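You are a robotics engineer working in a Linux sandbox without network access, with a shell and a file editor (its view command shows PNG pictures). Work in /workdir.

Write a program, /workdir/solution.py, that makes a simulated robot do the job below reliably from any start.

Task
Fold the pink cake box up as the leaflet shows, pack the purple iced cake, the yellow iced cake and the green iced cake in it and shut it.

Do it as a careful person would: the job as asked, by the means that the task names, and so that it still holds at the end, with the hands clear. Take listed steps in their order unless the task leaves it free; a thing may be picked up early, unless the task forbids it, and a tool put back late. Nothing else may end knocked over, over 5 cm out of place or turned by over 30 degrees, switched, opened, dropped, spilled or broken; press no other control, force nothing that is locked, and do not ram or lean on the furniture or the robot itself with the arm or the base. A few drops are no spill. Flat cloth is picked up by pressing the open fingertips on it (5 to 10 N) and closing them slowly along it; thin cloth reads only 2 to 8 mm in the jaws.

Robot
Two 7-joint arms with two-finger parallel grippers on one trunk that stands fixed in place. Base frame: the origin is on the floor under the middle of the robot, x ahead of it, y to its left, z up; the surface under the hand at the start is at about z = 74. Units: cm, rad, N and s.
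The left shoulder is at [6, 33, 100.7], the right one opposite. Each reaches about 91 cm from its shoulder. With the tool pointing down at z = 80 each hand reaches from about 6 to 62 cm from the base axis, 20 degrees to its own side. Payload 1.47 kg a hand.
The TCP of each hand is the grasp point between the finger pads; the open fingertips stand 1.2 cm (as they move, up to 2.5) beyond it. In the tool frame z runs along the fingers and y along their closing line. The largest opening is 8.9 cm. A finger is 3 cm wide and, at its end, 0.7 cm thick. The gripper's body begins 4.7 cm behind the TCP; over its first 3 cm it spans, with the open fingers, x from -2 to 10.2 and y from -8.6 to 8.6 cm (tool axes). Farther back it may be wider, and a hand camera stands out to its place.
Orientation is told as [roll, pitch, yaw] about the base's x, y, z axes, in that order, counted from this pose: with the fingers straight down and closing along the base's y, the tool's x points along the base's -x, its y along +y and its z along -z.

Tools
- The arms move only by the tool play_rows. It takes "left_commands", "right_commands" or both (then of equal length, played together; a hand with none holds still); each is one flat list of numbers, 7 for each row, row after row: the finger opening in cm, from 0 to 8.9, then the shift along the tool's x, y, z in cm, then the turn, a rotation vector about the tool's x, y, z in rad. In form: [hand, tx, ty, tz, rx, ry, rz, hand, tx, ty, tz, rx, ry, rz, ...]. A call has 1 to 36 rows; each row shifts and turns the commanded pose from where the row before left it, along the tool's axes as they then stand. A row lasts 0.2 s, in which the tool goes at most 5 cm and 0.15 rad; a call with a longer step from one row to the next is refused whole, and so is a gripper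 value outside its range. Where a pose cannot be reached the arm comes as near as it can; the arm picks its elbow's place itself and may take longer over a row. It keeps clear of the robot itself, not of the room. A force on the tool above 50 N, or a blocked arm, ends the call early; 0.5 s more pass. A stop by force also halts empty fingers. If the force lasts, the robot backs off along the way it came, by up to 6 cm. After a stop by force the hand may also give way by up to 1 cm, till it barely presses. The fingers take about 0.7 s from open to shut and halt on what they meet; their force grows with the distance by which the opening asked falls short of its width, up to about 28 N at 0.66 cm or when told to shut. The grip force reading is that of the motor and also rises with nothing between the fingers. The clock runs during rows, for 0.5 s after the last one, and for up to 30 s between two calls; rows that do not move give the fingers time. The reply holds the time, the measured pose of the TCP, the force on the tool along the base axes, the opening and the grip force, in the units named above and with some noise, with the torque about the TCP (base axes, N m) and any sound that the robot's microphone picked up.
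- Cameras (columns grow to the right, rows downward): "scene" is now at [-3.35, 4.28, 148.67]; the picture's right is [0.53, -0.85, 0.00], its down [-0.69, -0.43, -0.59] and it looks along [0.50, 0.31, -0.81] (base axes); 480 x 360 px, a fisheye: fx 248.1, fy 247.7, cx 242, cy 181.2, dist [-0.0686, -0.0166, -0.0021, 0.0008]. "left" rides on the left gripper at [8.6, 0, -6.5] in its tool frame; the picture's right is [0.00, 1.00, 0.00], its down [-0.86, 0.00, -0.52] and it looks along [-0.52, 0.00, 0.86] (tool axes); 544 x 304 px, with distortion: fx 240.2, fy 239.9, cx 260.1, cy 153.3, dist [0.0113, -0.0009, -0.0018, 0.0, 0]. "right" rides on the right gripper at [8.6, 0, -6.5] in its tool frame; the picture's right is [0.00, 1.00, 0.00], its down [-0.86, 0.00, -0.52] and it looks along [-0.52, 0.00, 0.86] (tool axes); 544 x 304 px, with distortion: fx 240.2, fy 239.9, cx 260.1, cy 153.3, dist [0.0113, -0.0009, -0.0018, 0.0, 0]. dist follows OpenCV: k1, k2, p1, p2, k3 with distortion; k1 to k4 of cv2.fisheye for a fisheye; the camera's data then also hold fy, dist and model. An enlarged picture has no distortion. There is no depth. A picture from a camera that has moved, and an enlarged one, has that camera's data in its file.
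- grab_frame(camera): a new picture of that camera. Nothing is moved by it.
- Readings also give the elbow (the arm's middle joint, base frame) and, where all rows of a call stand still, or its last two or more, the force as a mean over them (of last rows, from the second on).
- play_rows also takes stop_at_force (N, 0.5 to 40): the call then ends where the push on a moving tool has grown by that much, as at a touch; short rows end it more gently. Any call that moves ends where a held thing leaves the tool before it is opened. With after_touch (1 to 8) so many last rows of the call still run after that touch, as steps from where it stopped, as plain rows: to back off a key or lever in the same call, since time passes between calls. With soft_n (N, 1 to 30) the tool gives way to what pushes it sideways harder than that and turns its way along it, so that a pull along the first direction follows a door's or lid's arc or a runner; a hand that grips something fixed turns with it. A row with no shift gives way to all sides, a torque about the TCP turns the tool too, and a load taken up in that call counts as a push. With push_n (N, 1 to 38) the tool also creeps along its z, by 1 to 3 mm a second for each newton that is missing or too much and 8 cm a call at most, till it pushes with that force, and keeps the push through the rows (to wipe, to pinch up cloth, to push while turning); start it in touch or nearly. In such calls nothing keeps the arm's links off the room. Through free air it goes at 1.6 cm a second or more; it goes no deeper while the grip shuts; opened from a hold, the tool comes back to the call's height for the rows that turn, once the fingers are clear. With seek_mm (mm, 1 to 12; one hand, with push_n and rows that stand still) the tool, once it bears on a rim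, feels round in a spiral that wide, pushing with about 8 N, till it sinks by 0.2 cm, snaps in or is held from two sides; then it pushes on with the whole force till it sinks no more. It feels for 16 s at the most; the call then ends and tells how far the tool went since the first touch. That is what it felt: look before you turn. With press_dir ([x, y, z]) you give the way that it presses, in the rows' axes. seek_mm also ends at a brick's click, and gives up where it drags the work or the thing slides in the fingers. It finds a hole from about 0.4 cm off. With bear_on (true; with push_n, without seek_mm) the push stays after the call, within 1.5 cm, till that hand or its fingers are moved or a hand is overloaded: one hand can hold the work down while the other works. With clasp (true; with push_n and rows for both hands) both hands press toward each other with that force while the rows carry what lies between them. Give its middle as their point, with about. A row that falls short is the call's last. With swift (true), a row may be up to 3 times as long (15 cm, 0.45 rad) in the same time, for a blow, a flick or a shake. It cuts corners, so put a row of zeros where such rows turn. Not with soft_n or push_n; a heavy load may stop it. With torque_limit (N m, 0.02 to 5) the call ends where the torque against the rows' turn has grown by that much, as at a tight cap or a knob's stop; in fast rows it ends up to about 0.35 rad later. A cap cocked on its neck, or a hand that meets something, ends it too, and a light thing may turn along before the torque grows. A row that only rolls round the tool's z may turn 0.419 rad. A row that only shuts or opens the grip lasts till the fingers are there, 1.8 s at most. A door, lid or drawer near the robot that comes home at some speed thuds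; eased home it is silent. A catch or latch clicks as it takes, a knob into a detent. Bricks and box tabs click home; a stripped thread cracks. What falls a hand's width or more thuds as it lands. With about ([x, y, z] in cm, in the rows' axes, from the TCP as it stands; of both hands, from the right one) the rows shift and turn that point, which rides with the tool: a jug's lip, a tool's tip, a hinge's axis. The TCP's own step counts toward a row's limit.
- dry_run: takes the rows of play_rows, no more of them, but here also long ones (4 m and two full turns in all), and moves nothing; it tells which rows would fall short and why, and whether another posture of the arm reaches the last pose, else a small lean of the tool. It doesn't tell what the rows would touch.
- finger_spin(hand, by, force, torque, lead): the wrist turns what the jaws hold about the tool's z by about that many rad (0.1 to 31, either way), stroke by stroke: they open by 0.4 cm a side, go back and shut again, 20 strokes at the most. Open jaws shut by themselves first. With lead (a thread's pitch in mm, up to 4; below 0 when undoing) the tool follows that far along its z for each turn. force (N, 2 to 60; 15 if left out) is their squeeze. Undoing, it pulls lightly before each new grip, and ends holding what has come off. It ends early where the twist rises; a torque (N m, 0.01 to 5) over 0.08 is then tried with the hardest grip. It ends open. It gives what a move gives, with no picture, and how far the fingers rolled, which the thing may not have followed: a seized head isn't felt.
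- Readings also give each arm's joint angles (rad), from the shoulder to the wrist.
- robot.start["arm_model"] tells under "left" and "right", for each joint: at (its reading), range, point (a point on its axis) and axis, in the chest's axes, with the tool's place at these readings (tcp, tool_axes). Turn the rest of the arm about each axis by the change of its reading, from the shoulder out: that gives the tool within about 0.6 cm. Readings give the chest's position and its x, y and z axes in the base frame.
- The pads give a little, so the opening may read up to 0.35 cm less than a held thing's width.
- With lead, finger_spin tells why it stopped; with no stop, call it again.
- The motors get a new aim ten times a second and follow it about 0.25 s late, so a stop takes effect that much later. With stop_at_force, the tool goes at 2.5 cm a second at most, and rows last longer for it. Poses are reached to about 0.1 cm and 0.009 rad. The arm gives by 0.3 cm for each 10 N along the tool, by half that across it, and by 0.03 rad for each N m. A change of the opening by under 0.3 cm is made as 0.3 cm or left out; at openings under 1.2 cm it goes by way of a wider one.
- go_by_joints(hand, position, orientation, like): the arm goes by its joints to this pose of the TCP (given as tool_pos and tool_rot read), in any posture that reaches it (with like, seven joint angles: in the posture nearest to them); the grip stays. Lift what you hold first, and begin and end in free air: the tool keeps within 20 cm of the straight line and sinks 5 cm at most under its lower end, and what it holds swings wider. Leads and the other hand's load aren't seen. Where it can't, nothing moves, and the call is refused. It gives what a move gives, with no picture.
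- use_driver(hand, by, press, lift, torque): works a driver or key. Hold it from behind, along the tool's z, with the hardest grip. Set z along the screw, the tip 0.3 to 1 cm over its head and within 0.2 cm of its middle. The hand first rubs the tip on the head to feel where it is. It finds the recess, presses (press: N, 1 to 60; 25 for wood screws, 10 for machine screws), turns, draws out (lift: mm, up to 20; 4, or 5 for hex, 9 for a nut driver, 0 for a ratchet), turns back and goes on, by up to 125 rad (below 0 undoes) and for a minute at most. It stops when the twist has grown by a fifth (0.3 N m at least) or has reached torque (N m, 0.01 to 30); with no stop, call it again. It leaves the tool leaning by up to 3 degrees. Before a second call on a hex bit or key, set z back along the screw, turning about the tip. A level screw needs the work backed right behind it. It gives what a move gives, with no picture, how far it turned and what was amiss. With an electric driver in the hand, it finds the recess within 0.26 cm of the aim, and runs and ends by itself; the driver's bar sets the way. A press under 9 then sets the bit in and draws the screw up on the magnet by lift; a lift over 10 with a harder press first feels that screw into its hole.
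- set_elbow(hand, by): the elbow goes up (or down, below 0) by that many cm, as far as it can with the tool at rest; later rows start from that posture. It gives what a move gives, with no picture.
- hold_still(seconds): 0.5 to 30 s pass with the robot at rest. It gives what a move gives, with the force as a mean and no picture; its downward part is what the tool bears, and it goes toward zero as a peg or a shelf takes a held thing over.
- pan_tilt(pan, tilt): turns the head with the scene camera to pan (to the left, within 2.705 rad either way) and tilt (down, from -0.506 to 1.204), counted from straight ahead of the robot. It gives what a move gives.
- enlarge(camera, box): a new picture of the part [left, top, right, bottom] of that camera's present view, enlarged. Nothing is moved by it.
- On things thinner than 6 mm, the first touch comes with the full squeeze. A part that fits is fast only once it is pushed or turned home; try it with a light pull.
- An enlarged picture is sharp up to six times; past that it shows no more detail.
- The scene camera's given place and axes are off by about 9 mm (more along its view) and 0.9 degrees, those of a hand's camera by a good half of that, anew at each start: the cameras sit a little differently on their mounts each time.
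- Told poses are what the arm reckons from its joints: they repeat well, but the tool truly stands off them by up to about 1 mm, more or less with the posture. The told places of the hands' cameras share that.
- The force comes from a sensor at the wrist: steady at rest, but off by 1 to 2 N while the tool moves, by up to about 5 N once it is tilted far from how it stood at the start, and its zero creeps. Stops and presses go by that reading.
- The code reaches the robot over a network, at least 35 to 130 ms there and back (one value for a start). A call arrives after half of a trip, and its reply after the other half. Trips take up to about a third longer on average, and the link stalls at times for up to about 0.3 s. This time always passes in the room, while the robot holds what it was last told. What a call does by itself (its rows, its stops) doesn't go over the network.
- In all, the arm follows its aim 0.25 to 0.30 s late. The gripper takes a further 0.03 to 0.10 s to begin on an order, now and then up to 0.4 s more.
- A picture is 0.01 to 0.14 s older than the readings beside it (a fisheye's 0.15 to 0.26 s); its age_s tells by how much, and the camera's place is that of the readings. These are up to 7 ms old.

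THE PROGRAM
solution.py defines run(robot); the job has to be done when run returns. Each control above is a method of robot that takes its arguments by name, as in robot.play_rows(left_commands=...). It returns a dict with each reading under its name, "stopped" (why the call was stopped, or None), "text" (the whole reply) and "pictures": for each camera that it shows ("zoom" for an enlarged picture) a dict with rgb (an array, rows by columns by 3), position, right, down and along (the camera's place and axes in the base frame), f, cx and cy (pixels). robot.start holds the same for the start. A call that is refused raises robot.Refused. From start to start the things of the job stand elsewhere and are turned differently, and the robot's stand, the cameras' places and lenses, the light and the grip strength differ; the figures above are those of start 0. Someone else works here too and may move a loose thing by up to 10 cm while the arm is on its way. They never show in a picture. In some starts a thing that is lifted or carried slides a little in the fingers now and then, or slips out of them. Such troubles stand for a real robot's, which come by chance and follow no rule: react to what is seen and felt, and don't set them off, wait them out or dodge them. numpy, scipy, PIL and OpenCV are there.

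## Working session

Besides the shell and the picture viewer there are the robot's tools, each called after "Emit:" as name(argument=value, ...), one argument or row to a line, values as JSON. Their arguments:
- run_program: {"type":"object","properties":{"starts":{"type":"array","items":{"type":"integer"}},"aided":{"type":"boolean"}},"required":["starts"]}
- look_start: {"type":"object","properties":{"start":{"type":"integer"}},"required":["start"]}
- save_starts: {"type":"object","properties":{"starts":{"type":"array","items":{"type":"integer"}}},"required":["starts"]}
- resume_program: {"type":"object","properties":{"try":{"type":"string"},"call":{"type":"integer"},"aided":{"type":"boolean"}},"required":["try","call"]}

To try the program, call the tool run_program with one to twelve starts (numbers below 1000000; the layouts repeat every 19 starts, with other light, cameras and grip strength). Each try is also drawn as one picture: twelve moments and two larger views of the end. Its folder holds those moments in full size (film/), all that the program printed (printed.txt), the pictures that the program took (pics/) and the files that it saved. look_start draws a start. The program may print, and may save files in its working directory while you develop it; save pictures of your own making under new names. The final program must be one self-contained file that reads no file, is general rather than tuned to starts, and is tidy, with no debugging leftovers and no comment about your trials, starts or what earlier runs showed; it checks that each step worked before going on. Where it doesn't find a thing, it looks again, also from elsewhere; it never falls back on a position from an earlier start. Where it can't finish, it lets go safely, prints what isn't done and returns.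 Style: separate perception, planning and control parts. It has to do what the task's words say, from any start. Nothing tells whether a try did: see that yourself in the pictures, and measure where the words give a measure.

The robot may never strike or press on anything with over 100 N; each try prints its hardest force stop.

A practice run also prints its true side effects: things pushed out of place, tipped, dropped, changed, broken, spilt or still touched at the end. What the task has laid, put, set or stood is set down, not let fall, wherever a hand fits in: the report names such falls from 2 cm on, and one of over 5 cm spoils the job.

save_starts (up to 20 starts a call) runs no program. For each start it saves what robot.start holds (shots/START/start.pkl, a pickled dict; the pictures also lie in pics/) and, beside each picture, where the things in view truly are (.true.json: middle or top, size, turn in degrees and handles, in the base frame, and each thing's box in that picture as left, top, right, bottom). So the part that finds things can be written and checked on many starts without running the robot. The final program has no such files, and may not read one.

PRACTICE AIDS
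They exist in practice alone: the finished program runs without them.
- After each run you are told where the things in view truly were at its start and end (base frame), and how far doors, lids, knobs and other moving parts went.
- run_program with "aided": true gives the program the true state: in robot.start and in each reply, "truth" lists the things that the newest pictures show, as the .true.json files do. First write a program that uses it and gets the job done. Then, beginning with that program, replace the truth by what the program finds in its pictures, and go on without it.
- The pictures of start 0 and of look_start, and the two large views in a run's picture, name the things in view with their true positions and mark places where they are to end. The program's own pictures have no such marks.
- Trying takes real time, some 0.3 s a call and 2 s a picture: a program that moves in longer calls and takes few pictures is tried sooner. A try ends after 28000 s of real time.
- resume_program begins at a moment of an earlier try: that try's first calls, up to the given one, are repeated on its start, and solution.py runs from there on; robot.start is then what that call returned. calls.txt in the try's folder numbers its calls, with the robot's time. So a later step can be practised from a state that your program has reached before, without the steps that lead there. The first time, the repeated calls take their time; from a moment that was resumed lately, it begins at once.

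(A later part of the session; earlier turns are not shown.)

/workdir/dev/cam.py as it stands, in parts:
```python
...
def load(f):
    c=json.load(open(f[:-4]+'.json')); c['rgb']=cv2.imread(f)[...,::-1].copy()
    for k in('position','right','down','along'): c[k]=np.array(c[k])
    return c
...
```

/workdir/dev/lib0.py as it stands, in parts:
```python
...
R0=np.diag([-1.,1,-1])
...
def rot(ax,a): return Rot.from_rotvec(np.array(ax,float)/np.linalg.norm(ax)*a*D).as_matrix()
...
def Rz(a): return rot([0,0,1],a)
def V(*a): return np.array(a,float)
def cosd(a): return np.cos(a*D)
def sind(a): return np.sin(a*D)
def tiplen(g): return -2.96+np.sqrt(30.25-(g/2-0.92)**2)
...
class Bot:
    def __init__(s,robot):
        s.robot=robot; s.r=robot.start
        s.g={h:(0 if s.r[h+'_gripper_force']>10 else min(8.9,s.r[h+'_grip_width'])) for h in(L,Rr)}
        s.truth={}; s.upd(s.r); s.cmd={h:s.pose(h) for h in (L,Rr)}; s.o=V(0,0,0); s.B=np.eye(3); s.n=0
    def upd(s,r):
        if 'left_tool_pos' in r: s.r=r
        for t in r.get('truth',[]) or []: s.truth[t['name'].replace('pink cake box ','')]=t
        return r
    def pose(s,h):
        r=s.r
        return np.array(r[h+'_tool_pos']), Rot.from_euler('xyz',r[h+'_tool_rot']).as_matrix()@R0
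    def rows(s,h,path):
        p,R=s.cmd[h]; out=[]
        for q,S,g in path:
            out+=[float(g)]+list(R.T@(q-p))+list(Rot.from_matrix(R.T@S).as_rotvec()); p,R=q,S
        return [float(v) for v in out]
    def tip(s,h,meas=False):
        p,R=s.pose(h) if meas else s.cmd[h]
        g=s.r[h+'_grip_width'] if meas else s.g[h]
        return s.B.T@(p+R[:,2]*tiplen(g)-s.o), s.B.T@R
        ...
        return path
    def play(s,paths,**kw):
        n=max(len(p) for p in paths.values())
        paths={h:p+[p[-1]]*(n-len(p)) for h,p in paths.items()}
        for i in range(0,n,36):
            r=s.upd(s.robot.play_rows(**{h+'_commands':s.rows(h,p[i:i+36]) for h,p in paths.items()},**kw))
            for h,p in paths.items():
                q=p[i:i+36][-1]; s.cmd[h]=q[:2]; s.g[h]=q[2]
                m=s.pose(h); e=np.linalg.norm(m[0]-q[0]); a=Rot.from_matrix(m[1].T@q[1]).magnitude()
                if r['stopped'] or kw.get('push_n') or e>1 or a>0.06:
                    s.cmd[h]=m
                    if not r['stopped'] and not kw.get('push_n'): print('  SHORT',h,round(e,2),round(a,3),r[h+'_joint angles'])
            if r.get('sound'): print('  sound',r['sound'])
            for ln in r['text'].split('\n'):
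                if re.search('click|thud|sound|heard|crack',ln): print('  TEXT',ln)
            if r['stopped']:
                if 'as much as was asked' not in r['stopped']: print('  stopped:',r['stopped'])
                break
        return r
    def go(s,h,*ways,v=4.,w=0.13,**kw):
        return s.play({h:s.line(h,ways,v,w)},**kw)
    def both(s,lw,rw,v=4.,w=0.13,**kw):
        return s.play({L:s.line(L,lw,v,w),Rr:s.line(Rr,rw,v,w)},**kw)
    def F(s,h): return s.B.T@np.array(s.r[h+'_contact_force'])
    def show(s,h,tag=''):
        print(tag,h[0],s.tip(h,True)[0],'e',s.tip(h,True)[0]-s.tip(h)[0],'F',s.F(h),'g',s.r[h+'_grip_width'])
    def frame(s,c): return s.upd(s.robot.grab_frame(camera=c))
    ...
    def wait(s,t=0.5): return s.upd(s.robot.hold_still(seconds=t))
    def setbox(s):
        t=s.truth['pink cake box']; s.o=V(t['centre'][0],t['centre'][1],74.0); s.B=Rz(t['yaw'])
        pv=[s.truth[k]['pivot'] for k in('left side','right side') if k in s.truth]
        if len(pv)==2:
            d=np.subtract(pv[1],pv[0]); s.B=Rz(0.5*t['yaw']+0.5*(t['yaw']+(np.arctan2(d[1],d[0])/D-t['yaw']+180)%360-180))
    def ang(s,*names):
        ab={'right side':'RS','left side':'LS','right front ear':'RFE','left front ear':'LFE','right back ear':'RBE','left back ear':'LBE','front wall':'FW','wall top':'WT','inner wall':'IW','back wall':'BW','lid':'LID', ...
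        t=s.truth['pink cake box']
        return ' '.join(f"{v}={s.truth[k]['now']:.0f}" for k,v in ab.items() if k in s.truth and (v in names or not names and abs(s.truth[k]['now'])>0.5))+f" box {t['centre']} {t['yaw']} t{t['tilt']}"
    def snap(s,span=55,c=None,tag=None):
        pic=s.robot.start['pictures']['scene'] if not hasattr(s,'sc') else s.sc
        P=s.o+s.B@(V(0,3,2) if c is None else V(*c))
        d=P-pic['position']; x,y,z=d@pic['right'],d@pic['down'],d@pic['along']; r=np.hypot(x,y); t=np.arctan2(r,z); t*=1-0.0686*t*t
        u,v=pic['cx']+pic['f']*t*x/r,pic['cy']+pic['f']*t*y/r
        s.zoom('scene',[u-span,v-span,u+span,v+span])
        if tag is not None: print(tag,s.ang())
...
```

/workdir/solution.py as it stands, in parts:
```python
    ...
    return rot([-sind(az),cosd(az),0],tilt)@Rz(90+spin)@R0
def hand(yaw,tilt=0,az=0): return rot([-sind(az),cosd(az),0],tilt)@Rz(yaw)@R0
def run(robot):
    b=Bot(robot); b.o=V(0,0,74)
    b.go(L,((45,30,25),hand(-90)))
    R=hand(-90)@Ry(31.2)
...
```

View /tmp/a.png

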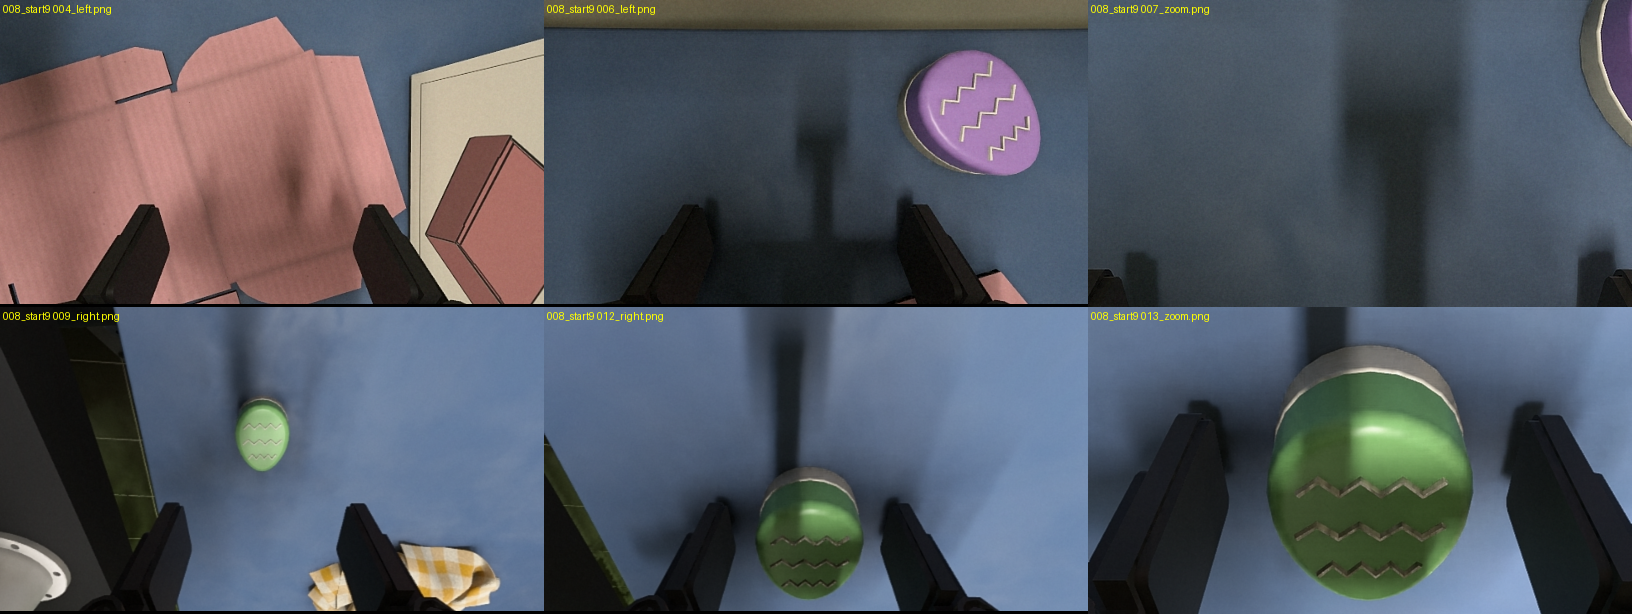

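```bash
cd /workdir/dev; python3 - <<'EOF'
s=open('lib0.py').read()
old=s[s.index("    def play(s,paths,**kw):"):s.index("    def go(s,h")]
new='''    def play(s,paths,**kw):
        n=max(len(p) for p in paths.values())
        paths={h:p+[p[-1]]*(n-len(p)) for h,p in paths.items()}
        i=0;again=0
        while i<n:
            r=s.upd(s.robot.play_rows(**{h+'_commands':s.rows(h,p[i:i+36]) for h,p in paths.items()},**kw))
            for h,p in paths.items():
                q=p[i:i+36][-1]; s.cmd[h]=q[:2]; s.g[h]=q[2]
                m=s.pose(h); e=np.linalg.norm(m[0]-q[0]); a=Rot.from_matrix(m[1].T@q[1]).magnitude()
                if r['stopped'] or kw.get('push_n'): s.cmd[h]=m
                elif np.linalg.norm(r[h+'_contact_force'])<2.5 and (e>0.5 or a>0.04):
                    print('  SHORT',h,round(e,2),round(a,3),r[h+'_joint angles'],r['text'].split('\\n')[-1][:200]); s.cmd[h]=m
            for ln in r['text'].split('\\n'):
                if re.search('click|thud|sound|heard|crack',ln): print('  TEXT',ln)
            if r['stopped']:
                if 'held thing left' in r['stopped'] and again<4:
                    again+=1; print('  (left)',end=''); i+=int(re.search(r'row (\\d+)',r['stopped']).group(1))-1; continue
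                if 'as much as was asked' not in r['stopped']: print('  stopped:',r['stopped'])
                break
            i+=36
        return r
'''
s=s.replace(old,new)
s+='''
def hand(yaw,tilt=0,az=0): return rot([-sind(az),cosd(az),0],tilt)@Rz(yaw)@R0
def yawof(R): return np.arctan2(-R[1,0],-R[0,0])/D
'''
open('lib0.py','w').write(s)
EOF
cat > steps.py <<'EOF'
def near(a,lo): return (a-lo)%180+lo
def turn(b,h,p,y0,y1,g=None):
    n=int(abs(y1-y0)/60)+1; q=b.tip(h)[0]
    b.go(h,*[(q+(V(*p)-q)*i/n,hand(y0+(y1-y0)*i/n),b.g[h] if g is None else g) for i in range(1,n+1)])
def cyaw(b,h):
    y=yawof(b.B@b.tip(h)[1]); return y-360 if y>20 else y
def move_cake(b,h,name,to,yaw=-180):
    for k in range(2):
        b.frame('scene'); t=b.truth[name]; c=V(*t['centre'][:2],0); y=near(t['yaw'],-250)
        turn(b,h,c+V(0,0,5),cyaw(b,h),y,7); b.frame(h)
    b.go(h,(c+V(0,0,0.5),),(None,None,3.7)); b.wait(0.6)
    b.go(h,(c+V(0,0,1.5),)); turn(b,h,V(*to,1.5),y,yaw); b.go(h,(V(*to,0.5),),(None,None,6),(V(*to,8),))
def hold(b,h,p,R,f=25):
    b.go(h,(V(*p,8),R,0),(V(*p,1.6),R,0))
    b.go(h,(V(*p,0),),v=0.3,stop_at_force=3)
    b.play({h:[b.cmd[h]+(0,)]*5},push_n=f,bear_on=True,press_dir=list(b.cmd[h][1].T@V(0,0,-1)))
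def drag(b,h,to,yaw):
    b.frame('scene'); t=b.truth['pink cake box']; c=V(*t['centre'][:2],0); a=t['yaw']; off=V(0,5,0)
    y=near(a+90,-290); print('drag',a,y)
    turn(b,h,c+Rz(a)@off+V(0,0,3),cyaw(b,h),y,8.9)
    b.go(h,(b.tip(h)[0]-V(0,0,3.5),),v=0.3,stop_at_force=3); z=b.tip(h)[0][2]-0.3; print('z',z+0.3)
    p=c+Rz(a)@off+V(0,0,z); b.go(h,(p,)); b.show(h)
    q=V(*to,z)+Rz(yaw)@off
    b.go(h,(q,hand(y+yaw-a)),v=1.5,w=0.07); b.show(h)
    b.go(h,(q+V(0,0,8),)); b.frame('scene'); print(b.ang())
def flap(b,h,H,u,Lp,yaw,final,N=13,name=None,first=55):
    H=V(*H,0); u=V(*u,0); Z=V(0,0,1); az=np.arctan2(u[1],u[0])/D; g=3.5
    R=hand(yaw,4,az); ax=R[:,1]*np.sign(R[:,1]@u); o=-ax*g/2
    def at(r,z): return H+u*r+Z*z+o
    def where(): 
        p=b.tip(h,1)[0]-o-H; return V(p@u,p[2])
    b.go(h,(at(Lp+0.7,7),R,g),(at(Lp+0.7,0.8),R,g))
    b.go(h,(at(Lp+0.7,-0.6),),v=0.2,stop_at_force=2); z0=where()[1]
    b.go(h,(at(Lp+0.7,z0-0.1),),(at(Lp-0.7,z0-0.1),),v=0.4); e=where()[0]; print('edge',e,z0,b.F(h))
    ways=[(at(e-N/9,z0-0.1),)]
    for a in range(5,first+1,5):
        T=min(a*0.35,4.5)
        ways.append((at(e+Lp*(cosd(a)-1)+(-N*cosd(a)-T*sind(a))/9,z0+Lp*sind(a)+(-N*sind(a)+T*cosd(a))/20),))
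    b.go(h,*ways); b.snap(); print('lift',where(),b.F(h),b.ang(name))
    b.go(h,(at(Lp*cosd(first)+0.5,Lp*sind(first)),),(at(Lp+0.6,Lp*0.5),),(at(Lp+0.6,0.5),),v=1); b.snap(); print('rel',b.ang(name))
    ways=[]; r=Lp-1
    for a in list(range(20,final,10))+[final]:
        ways.append((at(Lp*cosd(a),Lp*sind(a)-1) if a<=90 else at(r*cosd(a)+0.1*sind(a),r*sind(a)+0.1-0.1*cosd(a)),))
    b.go(h,*ways,v=0.8); b.snap(); w=where(); print('over',w,np.arctan2(w[1]-0.1,w[0])/D,b.F(h),b.ang(name))
    b.go(h,*ways[::-1][1:7],(at(2,Lp),),(at(2,8),),v=1); b.snap(); print('rest',b.ang())
EOF
cat > e6.py <<'EOF'
def run(robot):
    b=Bot(robot); b.o=V(0,0,74)
    b.go(L,((35,40,20),)); b.go(Rr,((40,-10,20),))
    move_cake(b,Rr,'green iced cake',(31,-28)); b.go(Rr,((35,-25,20),))
    move_cake(b,L,'purple iced cake',(48,45)); move_cake(b,L,'yellow iced cake',(38,45))
    drag(b,L,(48,3),0)
    b.go(L,((48,25,18),))
    robot.pan_tilt(pan=0.15,tilt=0.95); b.sc=b.frame('scene')['pictures']['scene']
    b.setbox(); print(b.o,b.B[:,0])
    turn(b,L,(8,8,15),cyaw(b,L),-90)
    turn(b,Rr,(0,-15,15),cyaw(b,Rr),0,0)
    hold(b,Rr,(-1,0),hand(-30,45,-120)); b.show(Rr)
    flap(b,L,(8.65,0),(1,0),4.3,-90,145,name='RS')
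    print(b.r['left_joint angles'],b.r['right_joint angles'])
EOF
cat lib0.py steps.py e6.py > ../solution.py
```

```text
(no output)
```

Emit:
run_program(
  starts=[18],
  aided=true,
)

```text
start 18: the program ran to its end; ended at 88 s after 62 calls; force stops 5, the hardest at 61 N; side effects: cake box is still touched; picture: runs/009_start18/film.png
truly, at the start (base frame, cm): pink cake box middle [47.5, 12.4, 74.1], turned -70.0 degrees; purple iced cake middle [45.3, 31.1, 75.2], turned -51.0 degrees; pink cake box inside top [47.7, 12.4, 74.3], turned -70.0 degrees; yellow iced cake middle [38.7, 41.2, 75.2], turned -82.0 degrees; green iced cake middle [50.7, -7.1, 75.2], turned -174.0 degrees; pink cake box left back ear middle [52.0, 25.5, 74.1], turned to 0.0 degrees (shut 90.0, open 0.0); pink cake box left side middle [43.8, 22.5, 74.1], turned to 0.0 degrees (shut 90.0, open 0.0); pink cake box left lid wing middle [60.5, 27.6, 74.1], turned to 0.0 degrees (shut 90.0, open 0.0); pink cake box right front ear middle [42.8, -0.9, 74.1], turned to -0.0 degrees (shut 90.0, open 0.0); pink cake box left front ear middle [35.3, 19.4, 74.1], turned to -0.0 degrees (shut 90.0, open 0.0); pink cake box right side middle [51.3, 2.2, 74.1], turned to 0.0 degrees (shut 90.0, open 0.0); pink cake box front wall middle [39.2, 9.3, 74.1], turned to -0.0 degrees (shut 90.0, open 0.0); pink cake box wall top middle [36.9, 8.5, 74.1], turned to -0.0 degrees (shut 90.0, open 0.0); pink cake box inner wall middle [34.6, 7.6, 74.1], turned to 0.0 degrees (shut 90.0, open 0.0); pink cake box right back ear middle [59.5, 5.3, 74.1], turned to 0.0 degrees (shut 90.0, open 0.0); pink cake box back wall middle [55.8, 15.4, 74.1], turned to -0.0 degrees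 (shut 90.0, open 0.0)
truly, at the end (base frame, cm): pink cake box middle [44.8, 9.3, 74.1], turned -57.0 degrees; purple iced cake middle [48.1, 43.3, 75.2], turned -5.0 degrees; pink cake box inside top [45.0, 9.4, 74.3], turned -57.0 degrees; yellow iced cake middle [38.2, 41.6, 75.2], turned -95.0 degrees; green iced cake middle [31.0, -28.0, 75.2], turned 178.0 degrees; pink cake box front wall middle [37.4, 4.5, 74.2], turned to 0.2 degrees (shut 90.0, open 0.0); pink cake box left side middle [38.9, 18.4, 74.2], turned to 0.3 degrees (shut 90.0, open 0.0); pink cake box right side middle [50.7, 0.2, 74.1], turned to 0.0 degrees (shut 90.0, open 0.0); pink cake box back wall middle [52.2, 14.1, 74.1], turned to 0.0 degrees (shut 90.0, open 0.0); pink cake box left front ear middle [31.4, 13.4, 74.2], turned to 0.3 degrees (shut 90.0, open 0.0); pink cake box inner wall middle [33.3, 1.8, 74.2], turned to 0.0 degrees (shut 90.0, open 0.0); pink cake box right front ear middle [43.1, -4.7, 74.2], turned to 0.1 degrees (shut 90.0, open 0.0); pink cake box left back ear middle [46.3, 23.1, 74.2], turned to 0.3 degrees (shut 90.0, open 0.0); pink cake box right back ear middle [58.0, 5.0, 74.2], turned to 0.2 degrees (shut 90.0, open 0.0); pink cake box lid middle [59.2, 18.6, 74.2], turned to -0.0 degrees (shut 90.0, open 0.0); pink cake box right lid wing middle [64.7, 10.6, 74.2], turned to 0.0 degrees (shut 90.0, open 0.0)
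truly, parts that move: pink cake box left back ear turns from 90 (shut) to 0 (open) degrees: 0 at the start, 0 to 0.3 on the way, 0.3 at the end; pink cake box left side turns from 90 (shut) to 0 (open) degrees: 0 at the start, 0 to 0.3 on the way, 0.3 at the end; pink cake box left lid wing turns from 90 (shut) to 0 (open) degrees: 0 at the start, 0 to 0 on the way, 0 at the end; pink cake box right front ear turns from 90 (shut) to 0 (open) degrees: -0 at the start, -0 to 0.1 on the way, 0.1 at the end; pink cake box left front ear turns from 90 (shut) to 0 (open) degrees: -0 at the start, -0 to 0.3 on the way, 0.3 at the end; pink cake box right side turns from 90 (shut) to 0 (open) degrees: 0 at the start, 0 to 1.5 on the way, 0 at the end; pink cake box front wall turns from 90 (shut) to 0 (open) degrees: -0 at the start, -0 to 0.2 on the way, 0.2 at the end; pink cake box wall top turns from 90 (shut) to 0 (open) degrees: -0 at the start, -0 to -0 on the way, 0 at the end
  stopped: stopped in row 7 (left hand): the arm was blocked (forearm on something outside); the commanded pose is now the measured one
  stopped: stopped in row 3 (left hand): the force on the tool passed its limit at 50 N (the readings are from after the stop); the commanded pose is now the measured one
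  stopped: stopped in row 15 (left hand): the force on the tool passed its limit at 50 N (the readings are from after the stop); the commanded pose is now the measured one
  stopped: stopped in row 3 (left hand): the force on the tool passed its limit at 54 N (the readings are from after the stop); the commanded pose is now the measured one
  stopped: stopped in row 4 (left hand): the force on the tool passed its limit at 50 N (the readings are from after the stop); the commanded pose is now the measured one
  stopped: stopped in row 3 (left hand): the force on the tool passed its limit at 61 N (the readings are from after the stop); the commanded pose is now the measured one
drag -70.0 -160.0
z 0.3325671722292185
 l [52.16 14.04  0.26] e [-0.04 -0.07  0.22] F [-1.9 -0.3  3.9] g 8.93
 l [48.01  8.03  0.23] e [0.01 0.03 0.2 ] F [1.4 2.  5.4] g 8.93
 box [44.9, 8.5, 74.1] -57.0 t0
[44.9  8.5 74. ] [ 0.55 -0.84  0.  ]
 r [-1.23  0.09  0.65] e [0. 0. 0.] F [  5.17 -10.34  25.6 ] g 0.0
edge 3.9772925674351516 0.03209773051782597 [7.04 0.87 0.5 ]
lift [0.83 3.13] [ 0.36  0.36 -0.5 ] RS=0 box [44.8, 9.3, 74.1] -57.0 t0
rel RS=0 box [44.8, 9.3, 74.1] -57.0 t0
over [-2.76  2.1 ] 144.06261999547795 [ 0.11  0.17 -0.2 ] RS=0 box [44.8, 9.3, 74.1] -57.0 t0
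rest  box [44.8, 9.3, 74.1] -57.0 t0
[0.559, 0.421, 0.091, 1.838, -0.075, 0.942, 1.265] [1.07, 0.534, -0.07, 2.082, -1.581, 0.578, 0.813]
```

View /workdir/runs/009_start18/film.png

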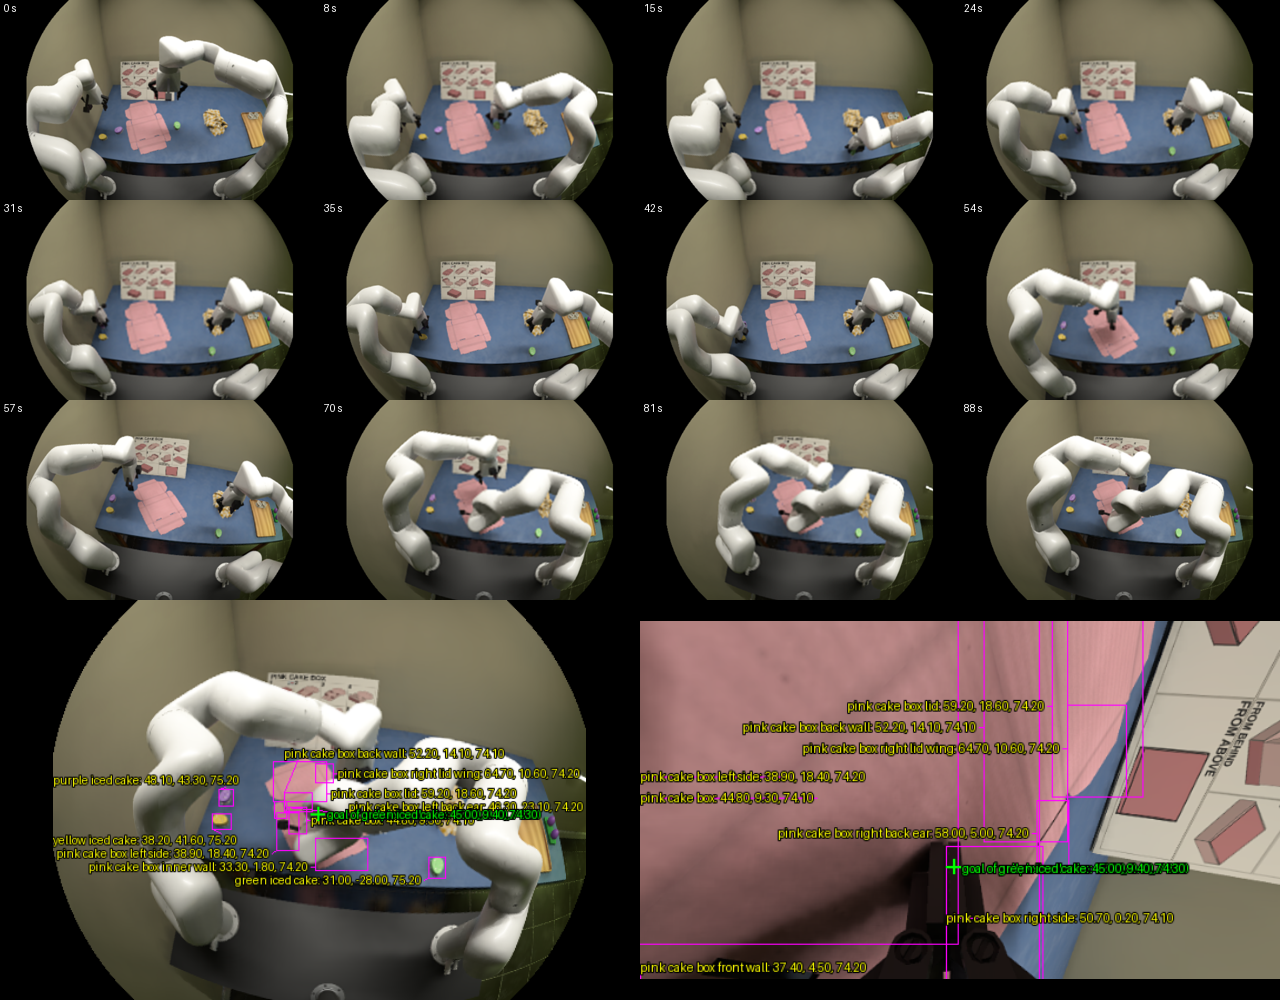

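```bash
cd /workdir; sed -n 10,40p runs/009_start18/calls.txt | cut -c1-100
```

```text
10 11.7 s hold_still
11 12.4 s play_rows
12 14.6 s play_rows
13 16.0 s play_rows
14 17.4 s play_rows
15 17.4 s grab_frame
16 24.4 s play_rows
17 24.4 s grab_frame
18 24.5 s grab_frame
19 25.3 s play_rows
20 25.3 s grab_frame
21 26.7 s play_rows
22 27.8 s hold_still
23 28.6 s play_rows
24 30.6 s play_rows
25 31.8 s play_rows
26 31.8 s grab_frame
27 35.2 s play_rows
28 35.3 s grab_frame
29 35.3 s grab_frame
30 36.7 s play_rows
31 36.7 s grab_frame
32 37.8 s play_rows
33 39.0 s hold_still
34 40.3 s play_rows
35 41.5 s play_rows
36 42.5 s play_rows
37 42.5 s grab_frame
38 45.1 s play_rows
39 48.1 s play_rows
40 48.9 s play_rows
```

```bash
cd /workdir
cd dev; cat > kin.py <<'EOF'
class Kin:
    def __init__(s,start,h):
        m=start['arm_model'][h]; C=np.array(start['chest axes']).T; c=np.array(start['chest position'])
        s.q0=np.array(m['at']); s.lo,s.hi=np.array(m['range']).T
        s.P=np.array(m['point'])@C.T+c; A=np.array(m['axis'])@C.T; s.A=A/np.linalg.norm(A,axis=1)[:,None]
        s.tcp=C@np.array(m['tcp'])+c; s.R=Rot.from_matrix(C@np.array(m['tool_axes']).T).as_matrix()
        s.K=np.array([[[0,-a[2],a[1]],[a[2],0,-a[0]],[-a[1],a[0],0]] for a in s.A]); s.K2=s.K@s.K
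    def fk(s,q):
        d=np.asarray(q)-s.q0; E=np.eye(3)+np.sin(d)[:,None,None]*s.K+(1-np.cos(d))[:,None,None]*s.K2
        R=np.eye(3); t=np.zeros(3); P=np.zeros((7,3)); A=np.zeros((7,3))
        for i in range(7):
            P[i]=R@s.P[i]+t; A[i]=R@s.A[i]; R=R@E[i]; t=P[i]-R@s.P[i]
        return R@s.tcp+t,R@s.R,P,A
    def swivel(s,P):
        n=P[4]-P[0]; n/=np.linalg.norm(n); up=V(0,0,1)-n*n[2]; up/=np.linalg.norm(up); e=P[3]-P[0]
        return np.arctan2(e@np.cross(up,n),e@up)
    def ik(s,p,R,q,swivel=None,it=60):
        q=np.array(q,float)
        for _ in range(it):
            t,S,P,A=s.fk(q)
            e=np.r_[(p-t)/30,Rot.from_matrix(R@S.T).as_rotvec()]
            J=np.vstack([np.cross(A,t-P).T/30,A.T])
            if swivel is not None:
                w=s.swivel(P); row=[(s.swivel(s.fk(q+1e-4*np.eye(7)[i])[2])-w)/1e-4 if i<4 else 0 for i in range(7)]
                e=np.r_[e,swivel-w]; J=np.vstack([J,row])
            if np.abs(e).max()<1e-3: return q
            dq=J.T@np.linalg.solve(J@J.T+1e-4*np.eye(len(e)),e); q+=dq*min(1,0.5/np.abs(dq).max())
        return None
    def postures(s,p,R,sw=(0,-20,20,-40,40)):
        out=[]; w=p-R[:,2]*24-s.P[0]; az=np.arctan2(w[1],w[0])
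        for a in sw:
            for j5,j6 in ((0,1.2),):
                q=s.ik(p,R,[az*s.A[0,2],0.2,0,1.8,j5,j6,0],a*D)
                if q is None: continue
                q=(q+np.pi)%(2*np.pi)-np.pi
                out.append((a,q,min((q-s.lo).min(),(s.hi-q).min())))
        return out
EOF
cat > /tmp/t.py <<'EOF'
import pickle,time
st=pickle.load(open('/workdir/shots/0/start.pkl','rb'))
K={h:Kin(st,h) for h in(L,Rr)}
for h,q in ((L,[-1.696, -0.426, 1.761, 2.044, 0.684, 0.482, 2.831]),(Rr,[2.436, -1.639, -1.527, 2.115, -1.606, 1.644, -1.74]),(L,[0.559, 0.421, 0.091, 1.838, -0.075, 0.942, 1.265])):
    t,R,P,A=K[h].fk(q); print(t,P[3],K[h].swivel(P)/D)
print(K[L].fk(st['left_joint angles'])[2],K[L].swivel(K[L].P)/D)
t0=time.time()
for h,p,R in ((L,(63,5,76),hand(-90)),(L,(36,5,76),hand(-90)),(Rr,(36,5,76),hand(-270)),(Rr,(36,5,76),hand(-90)),(Rr,(50,10,77),hand(0,45,-90)),(Rr,(50,10,77),hand(-180,45,-90)),(L,(50,5,77),hand(-180,45,90)),(L,(50,5,77),hand(0,45,90)),(L,(50,30,77),hand(-180,0,90)),(L,(30,45,77),hand(-270,0,90))):
    print(h,p,yawof(R))
    for a,q,m in K[h].postures(V(*p),R,(0,-30,30)): print('   ',a,q,round(m,2),K[h].fk(q)[2][3])
print(time.time()-t0)
EOF
cat lib0.py kin.py /tmp/t.py > /tmp/tt.py; python3 /tmp/tt.py
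```

```text
[ 66.03  25.02 100.03] [ 12.75  20.73 126.96] -25.71845956784176
[46.13 -8.02 76.44] [ 31.68 -47.97  98.92] -94.59873003881553
[49.84  0.92 84.52] [ 19.95  23.71 125.3 ] 2.157265060726083
[[  6.01  33.   100.69]
 [  6.01  33.   100.69]
 [ -7.05  15.04 119.8 ]
 [ -3.6   16.47 123.5 ]
 [ 23.74  38.47 124.63]
 [ 23.74  38.47 124.63]
 [ 29.34  43.59 114.92]] -27.362765657173956
left (63, 5, 76) -89.99999999999999
    0 [ 0.46  0.81  0.    1.47 -0.    0.86  2.03] 1.03 [ 28.31  22.05 117.09]
    -30 [ 0.93  0.95 -0.66  1.44  0.64  0.98  1.68] 1.11 [ 24.19  13.9  114.5 ]
    30 [-0.02  0.95  0.67  1.44 -0.64  0.98  2.38] 0.68 [ 32.24  30.29 114.51]
left (36, 5, 76) -89.99999999999999
    0 [ 0.75  0.22  0.    2.47 -0.    0.45  2.32] 0.69 [ 14.44  25.13 128.13]
    -30 [ 1.96  0.58 -1.15  2.4   0.9   0.69  1.68] 0.76 [  3.71  14.64 124.01]
    30 [-0.45  0.58  1.15  2.4  -0.9   0.69  2.97] 0.09 [ 24.18  36.55 124.  ]
right (36, 5, 76) 90.00000000000001
    0 [ 0.9   0.4   0.    2.19 -0.    0.56  2.47] 0.58 [ 16.03 -20.31 125.69]
    -30 [-0.02  0.66  0.95  2.13 -0.81  0.76  3.03] 0.02 [ 26.59 -29.2  121.87]
    30 [ 1.83  0.66 -0.95  2.13  0.81  0.76  1.91] 1.02 [  4.93 -12.1  121.87]
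right (36, 5, 76) -89.99999999999999
    0 [ 0.9   0.4   0.    2.19 -0.    0.56 -0.67] 0.97 [ 16.02 -20.32 125.69]
    -30 [-0.02  0.66  0.95  2.13 -0.81  0.76 -0.11] 1.02 [ 26.58 -29.2  121.87]
    30 [ 1.83  0.66 -0.95  2.14  0.81  0.76 -1.23] 1.02 [  4.9  -12.12 121.88]
right (50, 10, 77) 1.027573285963081e-15
    0 [0.65 0.63 0.   1.9  1.47 0.6  2.51] 0.54 [ 23.17 -19.99 121.24]
    30 [ 1.28  0.8  -0.77  1.91  1.79  1.01  2.53] 0.52 [ 16.35 -11.37 118.34]
right (50, 10, 77) -180.0
    0 [ 0.65  0.63  0.    1.9   1.47  0.6  -0.63] 1.26 [ 23.17 -19.98 121.24]
    -30 [-0.01  0.8   0.77  1.96  0.88  0.21 -0.36] 1.2 [ 29.69 -29.48 118.39]
    30 [ 1.28  0.8  -0.77  1.91  1.79  1.01 -0.61] 1.25 [ 16.36 -11.37 118.34]
left (50, 5, 77) -180.0
    0 [ 0.36  0.47  0.    2.16  1.38  0.74 -0.82] 1.0 [ 22.79  26.73 124.46]
    -30 [ 1.16  0.69 -0.9   2.16  1.67  1.18 -0.84] 1.0 [ 18.32  15.22 121.14]
    30 [-0.48  0.69  0.9   2.23  0.82  0.33 -0.53] 0.93 [ 26.7   39.12 121.19]
left (50, 5, 77) -1.027573285963081e-15
    0 [0.36 0.47 0.   2.16 1.38 0.74 2.32] 0.74 [ 22.79  26.74 124.46]
    -30 [ 1.16  0.69 -0.9   2.16  1.67  1.18  2.3 ] 0.76 [ 18.33  15.22 121.14]
    30 [-0.31  0.98  0.64  1.66 -2.66 -0.6  -0.34] 0.4 [ 32.44  38.08 113.41]
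left (50, 30, 77) -180.0
    0 [ 0.07  0.27  0.    2.36 -0.    0.52  0.07] 0.8 [ 18.76  32.13 127.58]
    -30 [ 1.18  0.6  -1.1   2.3   0.84  0.74 -0.53] 0.86 [ 17.32  17.72 123.59]
    30 [-1.05  0.6   1.1   2.3  -0.84  0.74  0.66] 0.86 [ 19.29  46.61 123.59]
left (30, 45, 77) 90.00000000000001
    0 [-0.46 -0.21 -0.    2.96 -0.    0.39 -2.03] 0.2 [  5.19  32.59 130.44]
    -30 [ 1.58  0.54 -1.81  2.89  0.98  0.64 -2.71] 0.27 [ 10.92  18.94 126.46]
    30 [-2.51  0.54  1.81  2.89 -0.98  0.64 -1.36] 0.27 [ -2.28  45.38 126.46]
0.7137491703033447
```

```bash
cd /workdir/dev; python3 - <<'EOF'
s=open('kin.py').read()
s=s[:s.index("    def postures")]
s+='''    def posture(s,p,R,now,wall=99,sw=(0,-20,20,-40)):
        best=(1e9,None); w=p-R[:,2]*24-s.P[0]; az=np.arctan2(w[1],w[0])
        for a in sw:
            for j5,j6 in ((0,0.9),(0,-0.7),(1.4,0.7),(-1.4,0.7)):
                q=s.ik(p,R,[az*s.A[0,2],0.4,0,1.9,j5,j6,0],a*D,30)
                if q is None: continue
                q=(q+np.pi)%(2*np.pi)-np.pi; m=min((q-s.lo).min(),(s.hi-q).min()); P=s.fk(q)[2]
                if m<0.05: continue
                c=abs(a)/40+6*max(0,0.5-m)+0.3*abs(q[4])+0.1*np.abs(q-now).sum()+3*max(0,0.4-abs(q[5]))+max(0,P[2:,1].max()+12-wall)
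                if c<best[0]: best=(c,q)
        return best[1]
def jump(b,h,p,R,g=None):
    if not hasattr(b,'K'): b.K={k:Kin(b.robot.start,k) for k in(L,Rr)}
    if g is not None and abs(g-b.g[h])>0.2: b.play({h:[b.cmd[h]+(g,)]})
    R=b.B@R; P=b.o+b.B@V(*p)-R[:,2]*tiplen(b.g[h]); now=np.array(b.r[h+'_joint angles']); K=b.K[h]
    q=K.posture(P,R,now,50)
    if q is None: print('NO POSTURE',h,P); return
    lows=np.array([K.fk(now+(q-now)*t)[0] for t in np.linspace(0,1,15)])
    r=b.upd(b.robot.go_by_joints(hand=h,position=list(P),orientation=list(Rot.from_matrix(R@R0.T).as_euler('xyz')),like=list(q)))
    b.cmd[h]=(P,R); e=np.abs(np.array(r[h+'_joint angles'])-q).max()
    if e>0.1 or r['stopped'] or lows[:,2].min()<min(lows[0,2],lows[-1,2])-1: print('jump',h,q,r[h+'_joint angles'],r['stopped'],'low',lows[:,2].min(),lows[0,2],lows[-1,2])
    if r['stopped']: b.cmd[h]=b.pose(h)
'''
open('kin.py','w').write(s)
s=open('steps.py').read()
a=s.index("def move_cake"); e=s.index("def flap")
s=s[:a]+'''def move_cake(b,h,name,to):
    b.frame('scene'); t=b.truth[name]; c=V(*t['centre'][:2],0); y=near(t['yaw'],-280)
    jump(b,h,c+V(0,0,10),hand(y),7); b.frame(h); c=V(*b.truth[name]['centre'][:2],0)
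    b.go(h,(c+V(0,0,4),),(c+V(0,0,0.5),),(None,None,3.7)); b.wait(0.6)
    b.go(h,(c+V(0,0,1.5),),(V(*to,1.5),),(V(*to,0.5),),(None,None,6),(V(*to,12),))
def hold(b,h,p,R,f=25):
    jump(b,h,(*p,9),R,0); b.go(h,(V(*p,1.6),R,0))
    b.go(h,(V(*p,0),),v=0.3,stop_at_force=3)
    b.play({h:[b.cmd[h]+(0,)]*5},push_n=f,bear_on=True,press_dir=list(b.cmd[h][1].T@V(0,0,-1)))
def drag(b,to,yaw):
    b.frame('scene'); t=b.truth['pink cake box']; c=V(*t['centre'][:2],0); a=t['yaw']
    pts={L:V(-10.9,8.7,0),Rr:V(10.9,-9,0)}; z={}; y=-180-(yaw-a)/2
    for h in (L,Rr):
        p=c+Rz(a)@pts[h]; jump(b,h,p+V(0,0,8),hand(y),0); b.go(h,(p+V(0,0,1),)); b.go(h,(p-V(0,0,0.5),),v=0.3,stop_at_force=3); z[h]=b.tip(h)[0][2]-0.3
    ways={h:[(c+(V(*to,0)-c)*k+Rz(a+(yaw-a)*k)@pts[h]+V(0,0,z[h]),hand(y+(yaw-a)*k)) for k in np.linspace(0,1,30)] for h in (L,Rr)}
    b.both(ways[L],ways[Rr]); b.show(L); b.show(Rr); print(z,b.r['left_joint angles'],b.r['right_joint angles'])
    b.both(*[[(b.tip(h)[0]+V(0,0,12),)] for h in (L,Rr)]); b.frame('scene'); print(b.ang())
'''+s[e:]
s=s.replace("    b.go(h,(at(Lp+0.7,7),R,g),(at(Lp+0.7,0.8),R,g))","    jump(b,h,at(Lp+0.7,8),R,g); b.go(h,(at(Lp+0.7,0.8),R,g))")
open('steps.py','w').write(s)
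EOF
cat > e6.py <<'EOF'
def run(robot):
    b=Bot(robot); b.o=V(0,0,74)
    move_cake(b,Rr,'green iced cake',(31,-28))
    move_cake(b,L,'purple iced cake',(48,41))
    drag(b,(48,3),0)
    jump(b,L,(48,28,18),hand(-180));jump(b,Rr,(44,-20,18),hand(-180))
    robot.pan_tilt(pan=0.15,tilt=0.95); b.sc=b.frame('scene')['pictures']['scene']
    b.setbox(); print(b.o,b.B[:,0]); b.snap()
EOF
cat lib0.py kin.py steps.py e6.py > ../solution.py
```

```text
(no output)
```

Emit:
run_program(
  starts=[18],
  aided=true,
)

```text
start 18: the program ran to its end; ended at 51 s after 31 calls; force stops 0; side effects: none; picture: runs/010_start18/film.png
truly, at the start (base frame, cm): pink cake box middle [47.5, 12.4, 74.1], turned -70.0 degrees; purple iced cake middle [45.3, 31.1, 75.2], turned -51.0 degrees; pink cake box inside top [47.7, 12.4, 74.3], turned -70.0 degrees; yellow iced cake middle [38.7, 41.2, 75.2], turned -82.0 degrees; green iced cake middle [50.7, -7.1, 75.2], turned -174.0 degrees; pink cake box left back ear middle [52.0, 25.5, 74.1], turned to 0.0 degrees (shut 90.0, open 0.0); pink cake box left side middle [43.8, 22.5, 74.1], turned to 0.0 degrees (shut 90.0, open 0.0); pink cake box left lid wing middle [60.5, 27.6, 74.1], turned to 0.0 degrees (shut 90.0, open 0.0); pink cake box right front ear middle [42.8, -0.9, 74.1], turned to -0.0 degrees (shut 90.0, open 0.0); pink cake box left front ear middle [35.3, 19.4, 74.1], turned to -0.0 degrees (shut 90.0, open 0.0); pink cake box right side middle [51.3, 2.2, 74.1], turned to 0.0 degrees (shut 90.0, open 0.0); pink cake box front wall middle [39.2, 9.3, 74.1], turned to -0.0 degrees (shut 90.0, open 0.0); pink cake box wall top middle [36.9, 8.5, 74.1], turned to -0.0 degrees (shut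 90.0, open 0.0); pink cake box inner wall middle [34.6, 7.6, 74.1], turned to 0.0 degrees (shut 90.0, open 0.0); pink cake box right back ear middle [59.5, 5.3, 74.1], turned to 0.0 degrees (shut 90.0, open 0.0); pink cake box back wall middle [55.8, 15.4, 74.1], turned to -0.0 degrees (shut 90.0, open 0.0)
truly, at the end (base frame, cm): pink cake box middle [48.1, 4.2, 74.2], turned -10.0 degrees; purple iced cake middle [47.9, 41.0, 75.2], turned -51.0 degrees; pink cake box inside top [48.1, 4.4, 74.3], turned -10.0 degrees; yellow iced cake middle [38.7, 41.2, 75.2], turned -82.0 degrees; green iced cake middle [30.9, -28.0, 75.2], turned -174.0 degrees; pink cake box lid flap middle [52.6, 28.8, 74.2], turned to -0.0 degrees (shut 90.0, open 0.0); pink cake box lid middle [51.2, 21.0, 74.2], turned to 0.0 degrees (shut 90.0, open 0.0); pink cake box left lid wing middle [41.6, 23.1, 74.2], turned to 0.1 degrees (shut 90.0, open 0.0); pink cake box inner wall middle [45.6, -9.3, 74.2], turned to -0.0 degrees (shut 90.0, open 0.0); pink cake box wall top middle [46.0, -6.9, 74.2], turned to -0.0 degrees (shut 90.0, open 0.0); napkin middle [53.1, -34.4, 75.9], its own corners [[51.6, -37.1, 74.0], [42.6, -32.7, 74.1], [51.8, -25.9, 74.6], [65.9, -41.5, 74.1]], 24% lying open; pink cake box back wall middle [49.7, 12.9, 74.2], turned to -0.0 degrees (shut 90.0, open 0.0); pink cake box right lid wing middle [60.8, 19.5, 74.2], turned to 0.0 degrees (shut 90.0, open 0.0); pink cake box front wall middle [46.5, -4.5, 74.2], turned to 0.1 degrees (shut 90.0, open 0.0); pink cake box left back ear middle [39.0, 14.8, 74.2], turned to 0.3 degrees (shut 90.0, open 0.0); pink cake box right front ear middle [57.0, -6.6, 74.2], turned to 0.0 degrees (shut 90.0, open 0.0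)
truly, parts that move: pink cake box left back ear turns from 90 (shut) to 0 (open) degrees: 0 at the start, 0 to 0.3 on the way, 0.3 at the end; pink cake box left side turns from 90 (shut) to 0 (open) degrees: 0 at the start, -0.1 to 0 on the way, -0 at the end; pink cake box left lid wing turns from 90 (shut) to 0 (open) degrees: 0 at the start, 0 to 0.1 on the way, 0.1 at the end; pink cake box right front ear turns from 90 (shut) to 0 (open) degrees: -0 at the start, -0 to -0 on the way, 0 at the end; pink cake box left front ear turns from 90 (shut) to 0 (open) degrees: -0 at the start, -0 to 0.1 on the way, 0.1 at the end; pink cake box right side turns from 90 (shut) to 0 (open) degrees: 0 at the start, -0.1 to 0 on the way, -0.1 at the end; pink cake box front wall turns from 90 (shut) to 0 (open) degrees: -0 at the start, -0 to 0.1 on the way, 0.1 at the end; pink cake box wall top turns from 90 (shut) to 0 (open) degrees: -0 at the start, -0 to -0 on the way, -0 at the end
 l [37.05 11.73  0.25] e [-0.05  0.03  0.26] F [2.2 3.  8.2] g 0.0
 r [58.99 -6.05  0.26] e [ 0.09 -0.05  0.27] F [-3.3 -1.2  9. ] g 0.0
{'left': np.float64(-0.012498794508320532), 'right': np.float64(-0.01249756324917256)} [0.606, 0.115, -0.005, 2.594, -0.009, 0.429, 1.22] [0.309, 0.684, 0.188, 1.686, -0.166, 0.792, -0.037]
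 box [48.1, 4.2, 74.2] -10.0 t0
[48.1  4.2 74. ] [ 0.98 -0.18  0.  ]
```

```bash
cd /workdir/dev; python3 - <<'EOF'
import pickle
st=pickle.load(open('../shots/0/start.pkl','rb'))
open('arm.py','w').write('ARM='+repr({k:st[k] for k in('arm_model','chest position','chest axes')})+'\n')
s=open('kin.py').read().replace("Kin(b.robot.start,k)","Kin(ARM,k)"); open('kin.py','w').write(s)
s=open('lib0.py').read().replace("s.robot=robot; s.r=robot.start\n","s.robot=robot; s.r=robot.start if 'left_tool_pos' in robot.start else robot.hold_still(seconds=0.5)\n"); open('lib0.py','w').write(s)
EOF
cat > mk.sh <<'EOF'
cd /workdir/dev; cat lib0.py arm.py kin.py steps.py $1 > ../solution.py
EOF
cat > e7.py <<'EOF'
def run(robot):
    print([k for k in robot.start if 'left' not in k and 'right' not in k])
    b=Bot(robot); b.o=V(0,0,74)
    drag(b,(48,3),2)
    jump(b,L,(48,28,18),hand(-180));jump(b,Rr,(44,-20,18),hand(-180))
    b.sc=b.frame('scene')['pictures']['scene']
    b.setbox(); print(b.o,b.B[:,0]); b.snap()
    hold(b,Rr,(-1,0),hand(-30,45,-120)); b.show(Rr)
    flap(b,L,(8.65,0),(1,0),4.3,-90,145,name='RS')
    print(b.r['left_joint angles'],b.r['right_joint angles'])
    b.go(Rr,((-1,0,10),)); jump(b,Rr,(-12,-15,15),hand(-180))
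    b.snap(); b.setbox()
    hold(b,L,(0,0),hand(-180,40,75)); b.show(L)
    flap(b,Rr,(-8.65,0),(-1,0),4.3,-270,145,name='LS')
    print(b.r['left_joint angles'],b.r['right_joint angles'])
EOF
sh mk.sh e7.py
```

```text
(no output)
```

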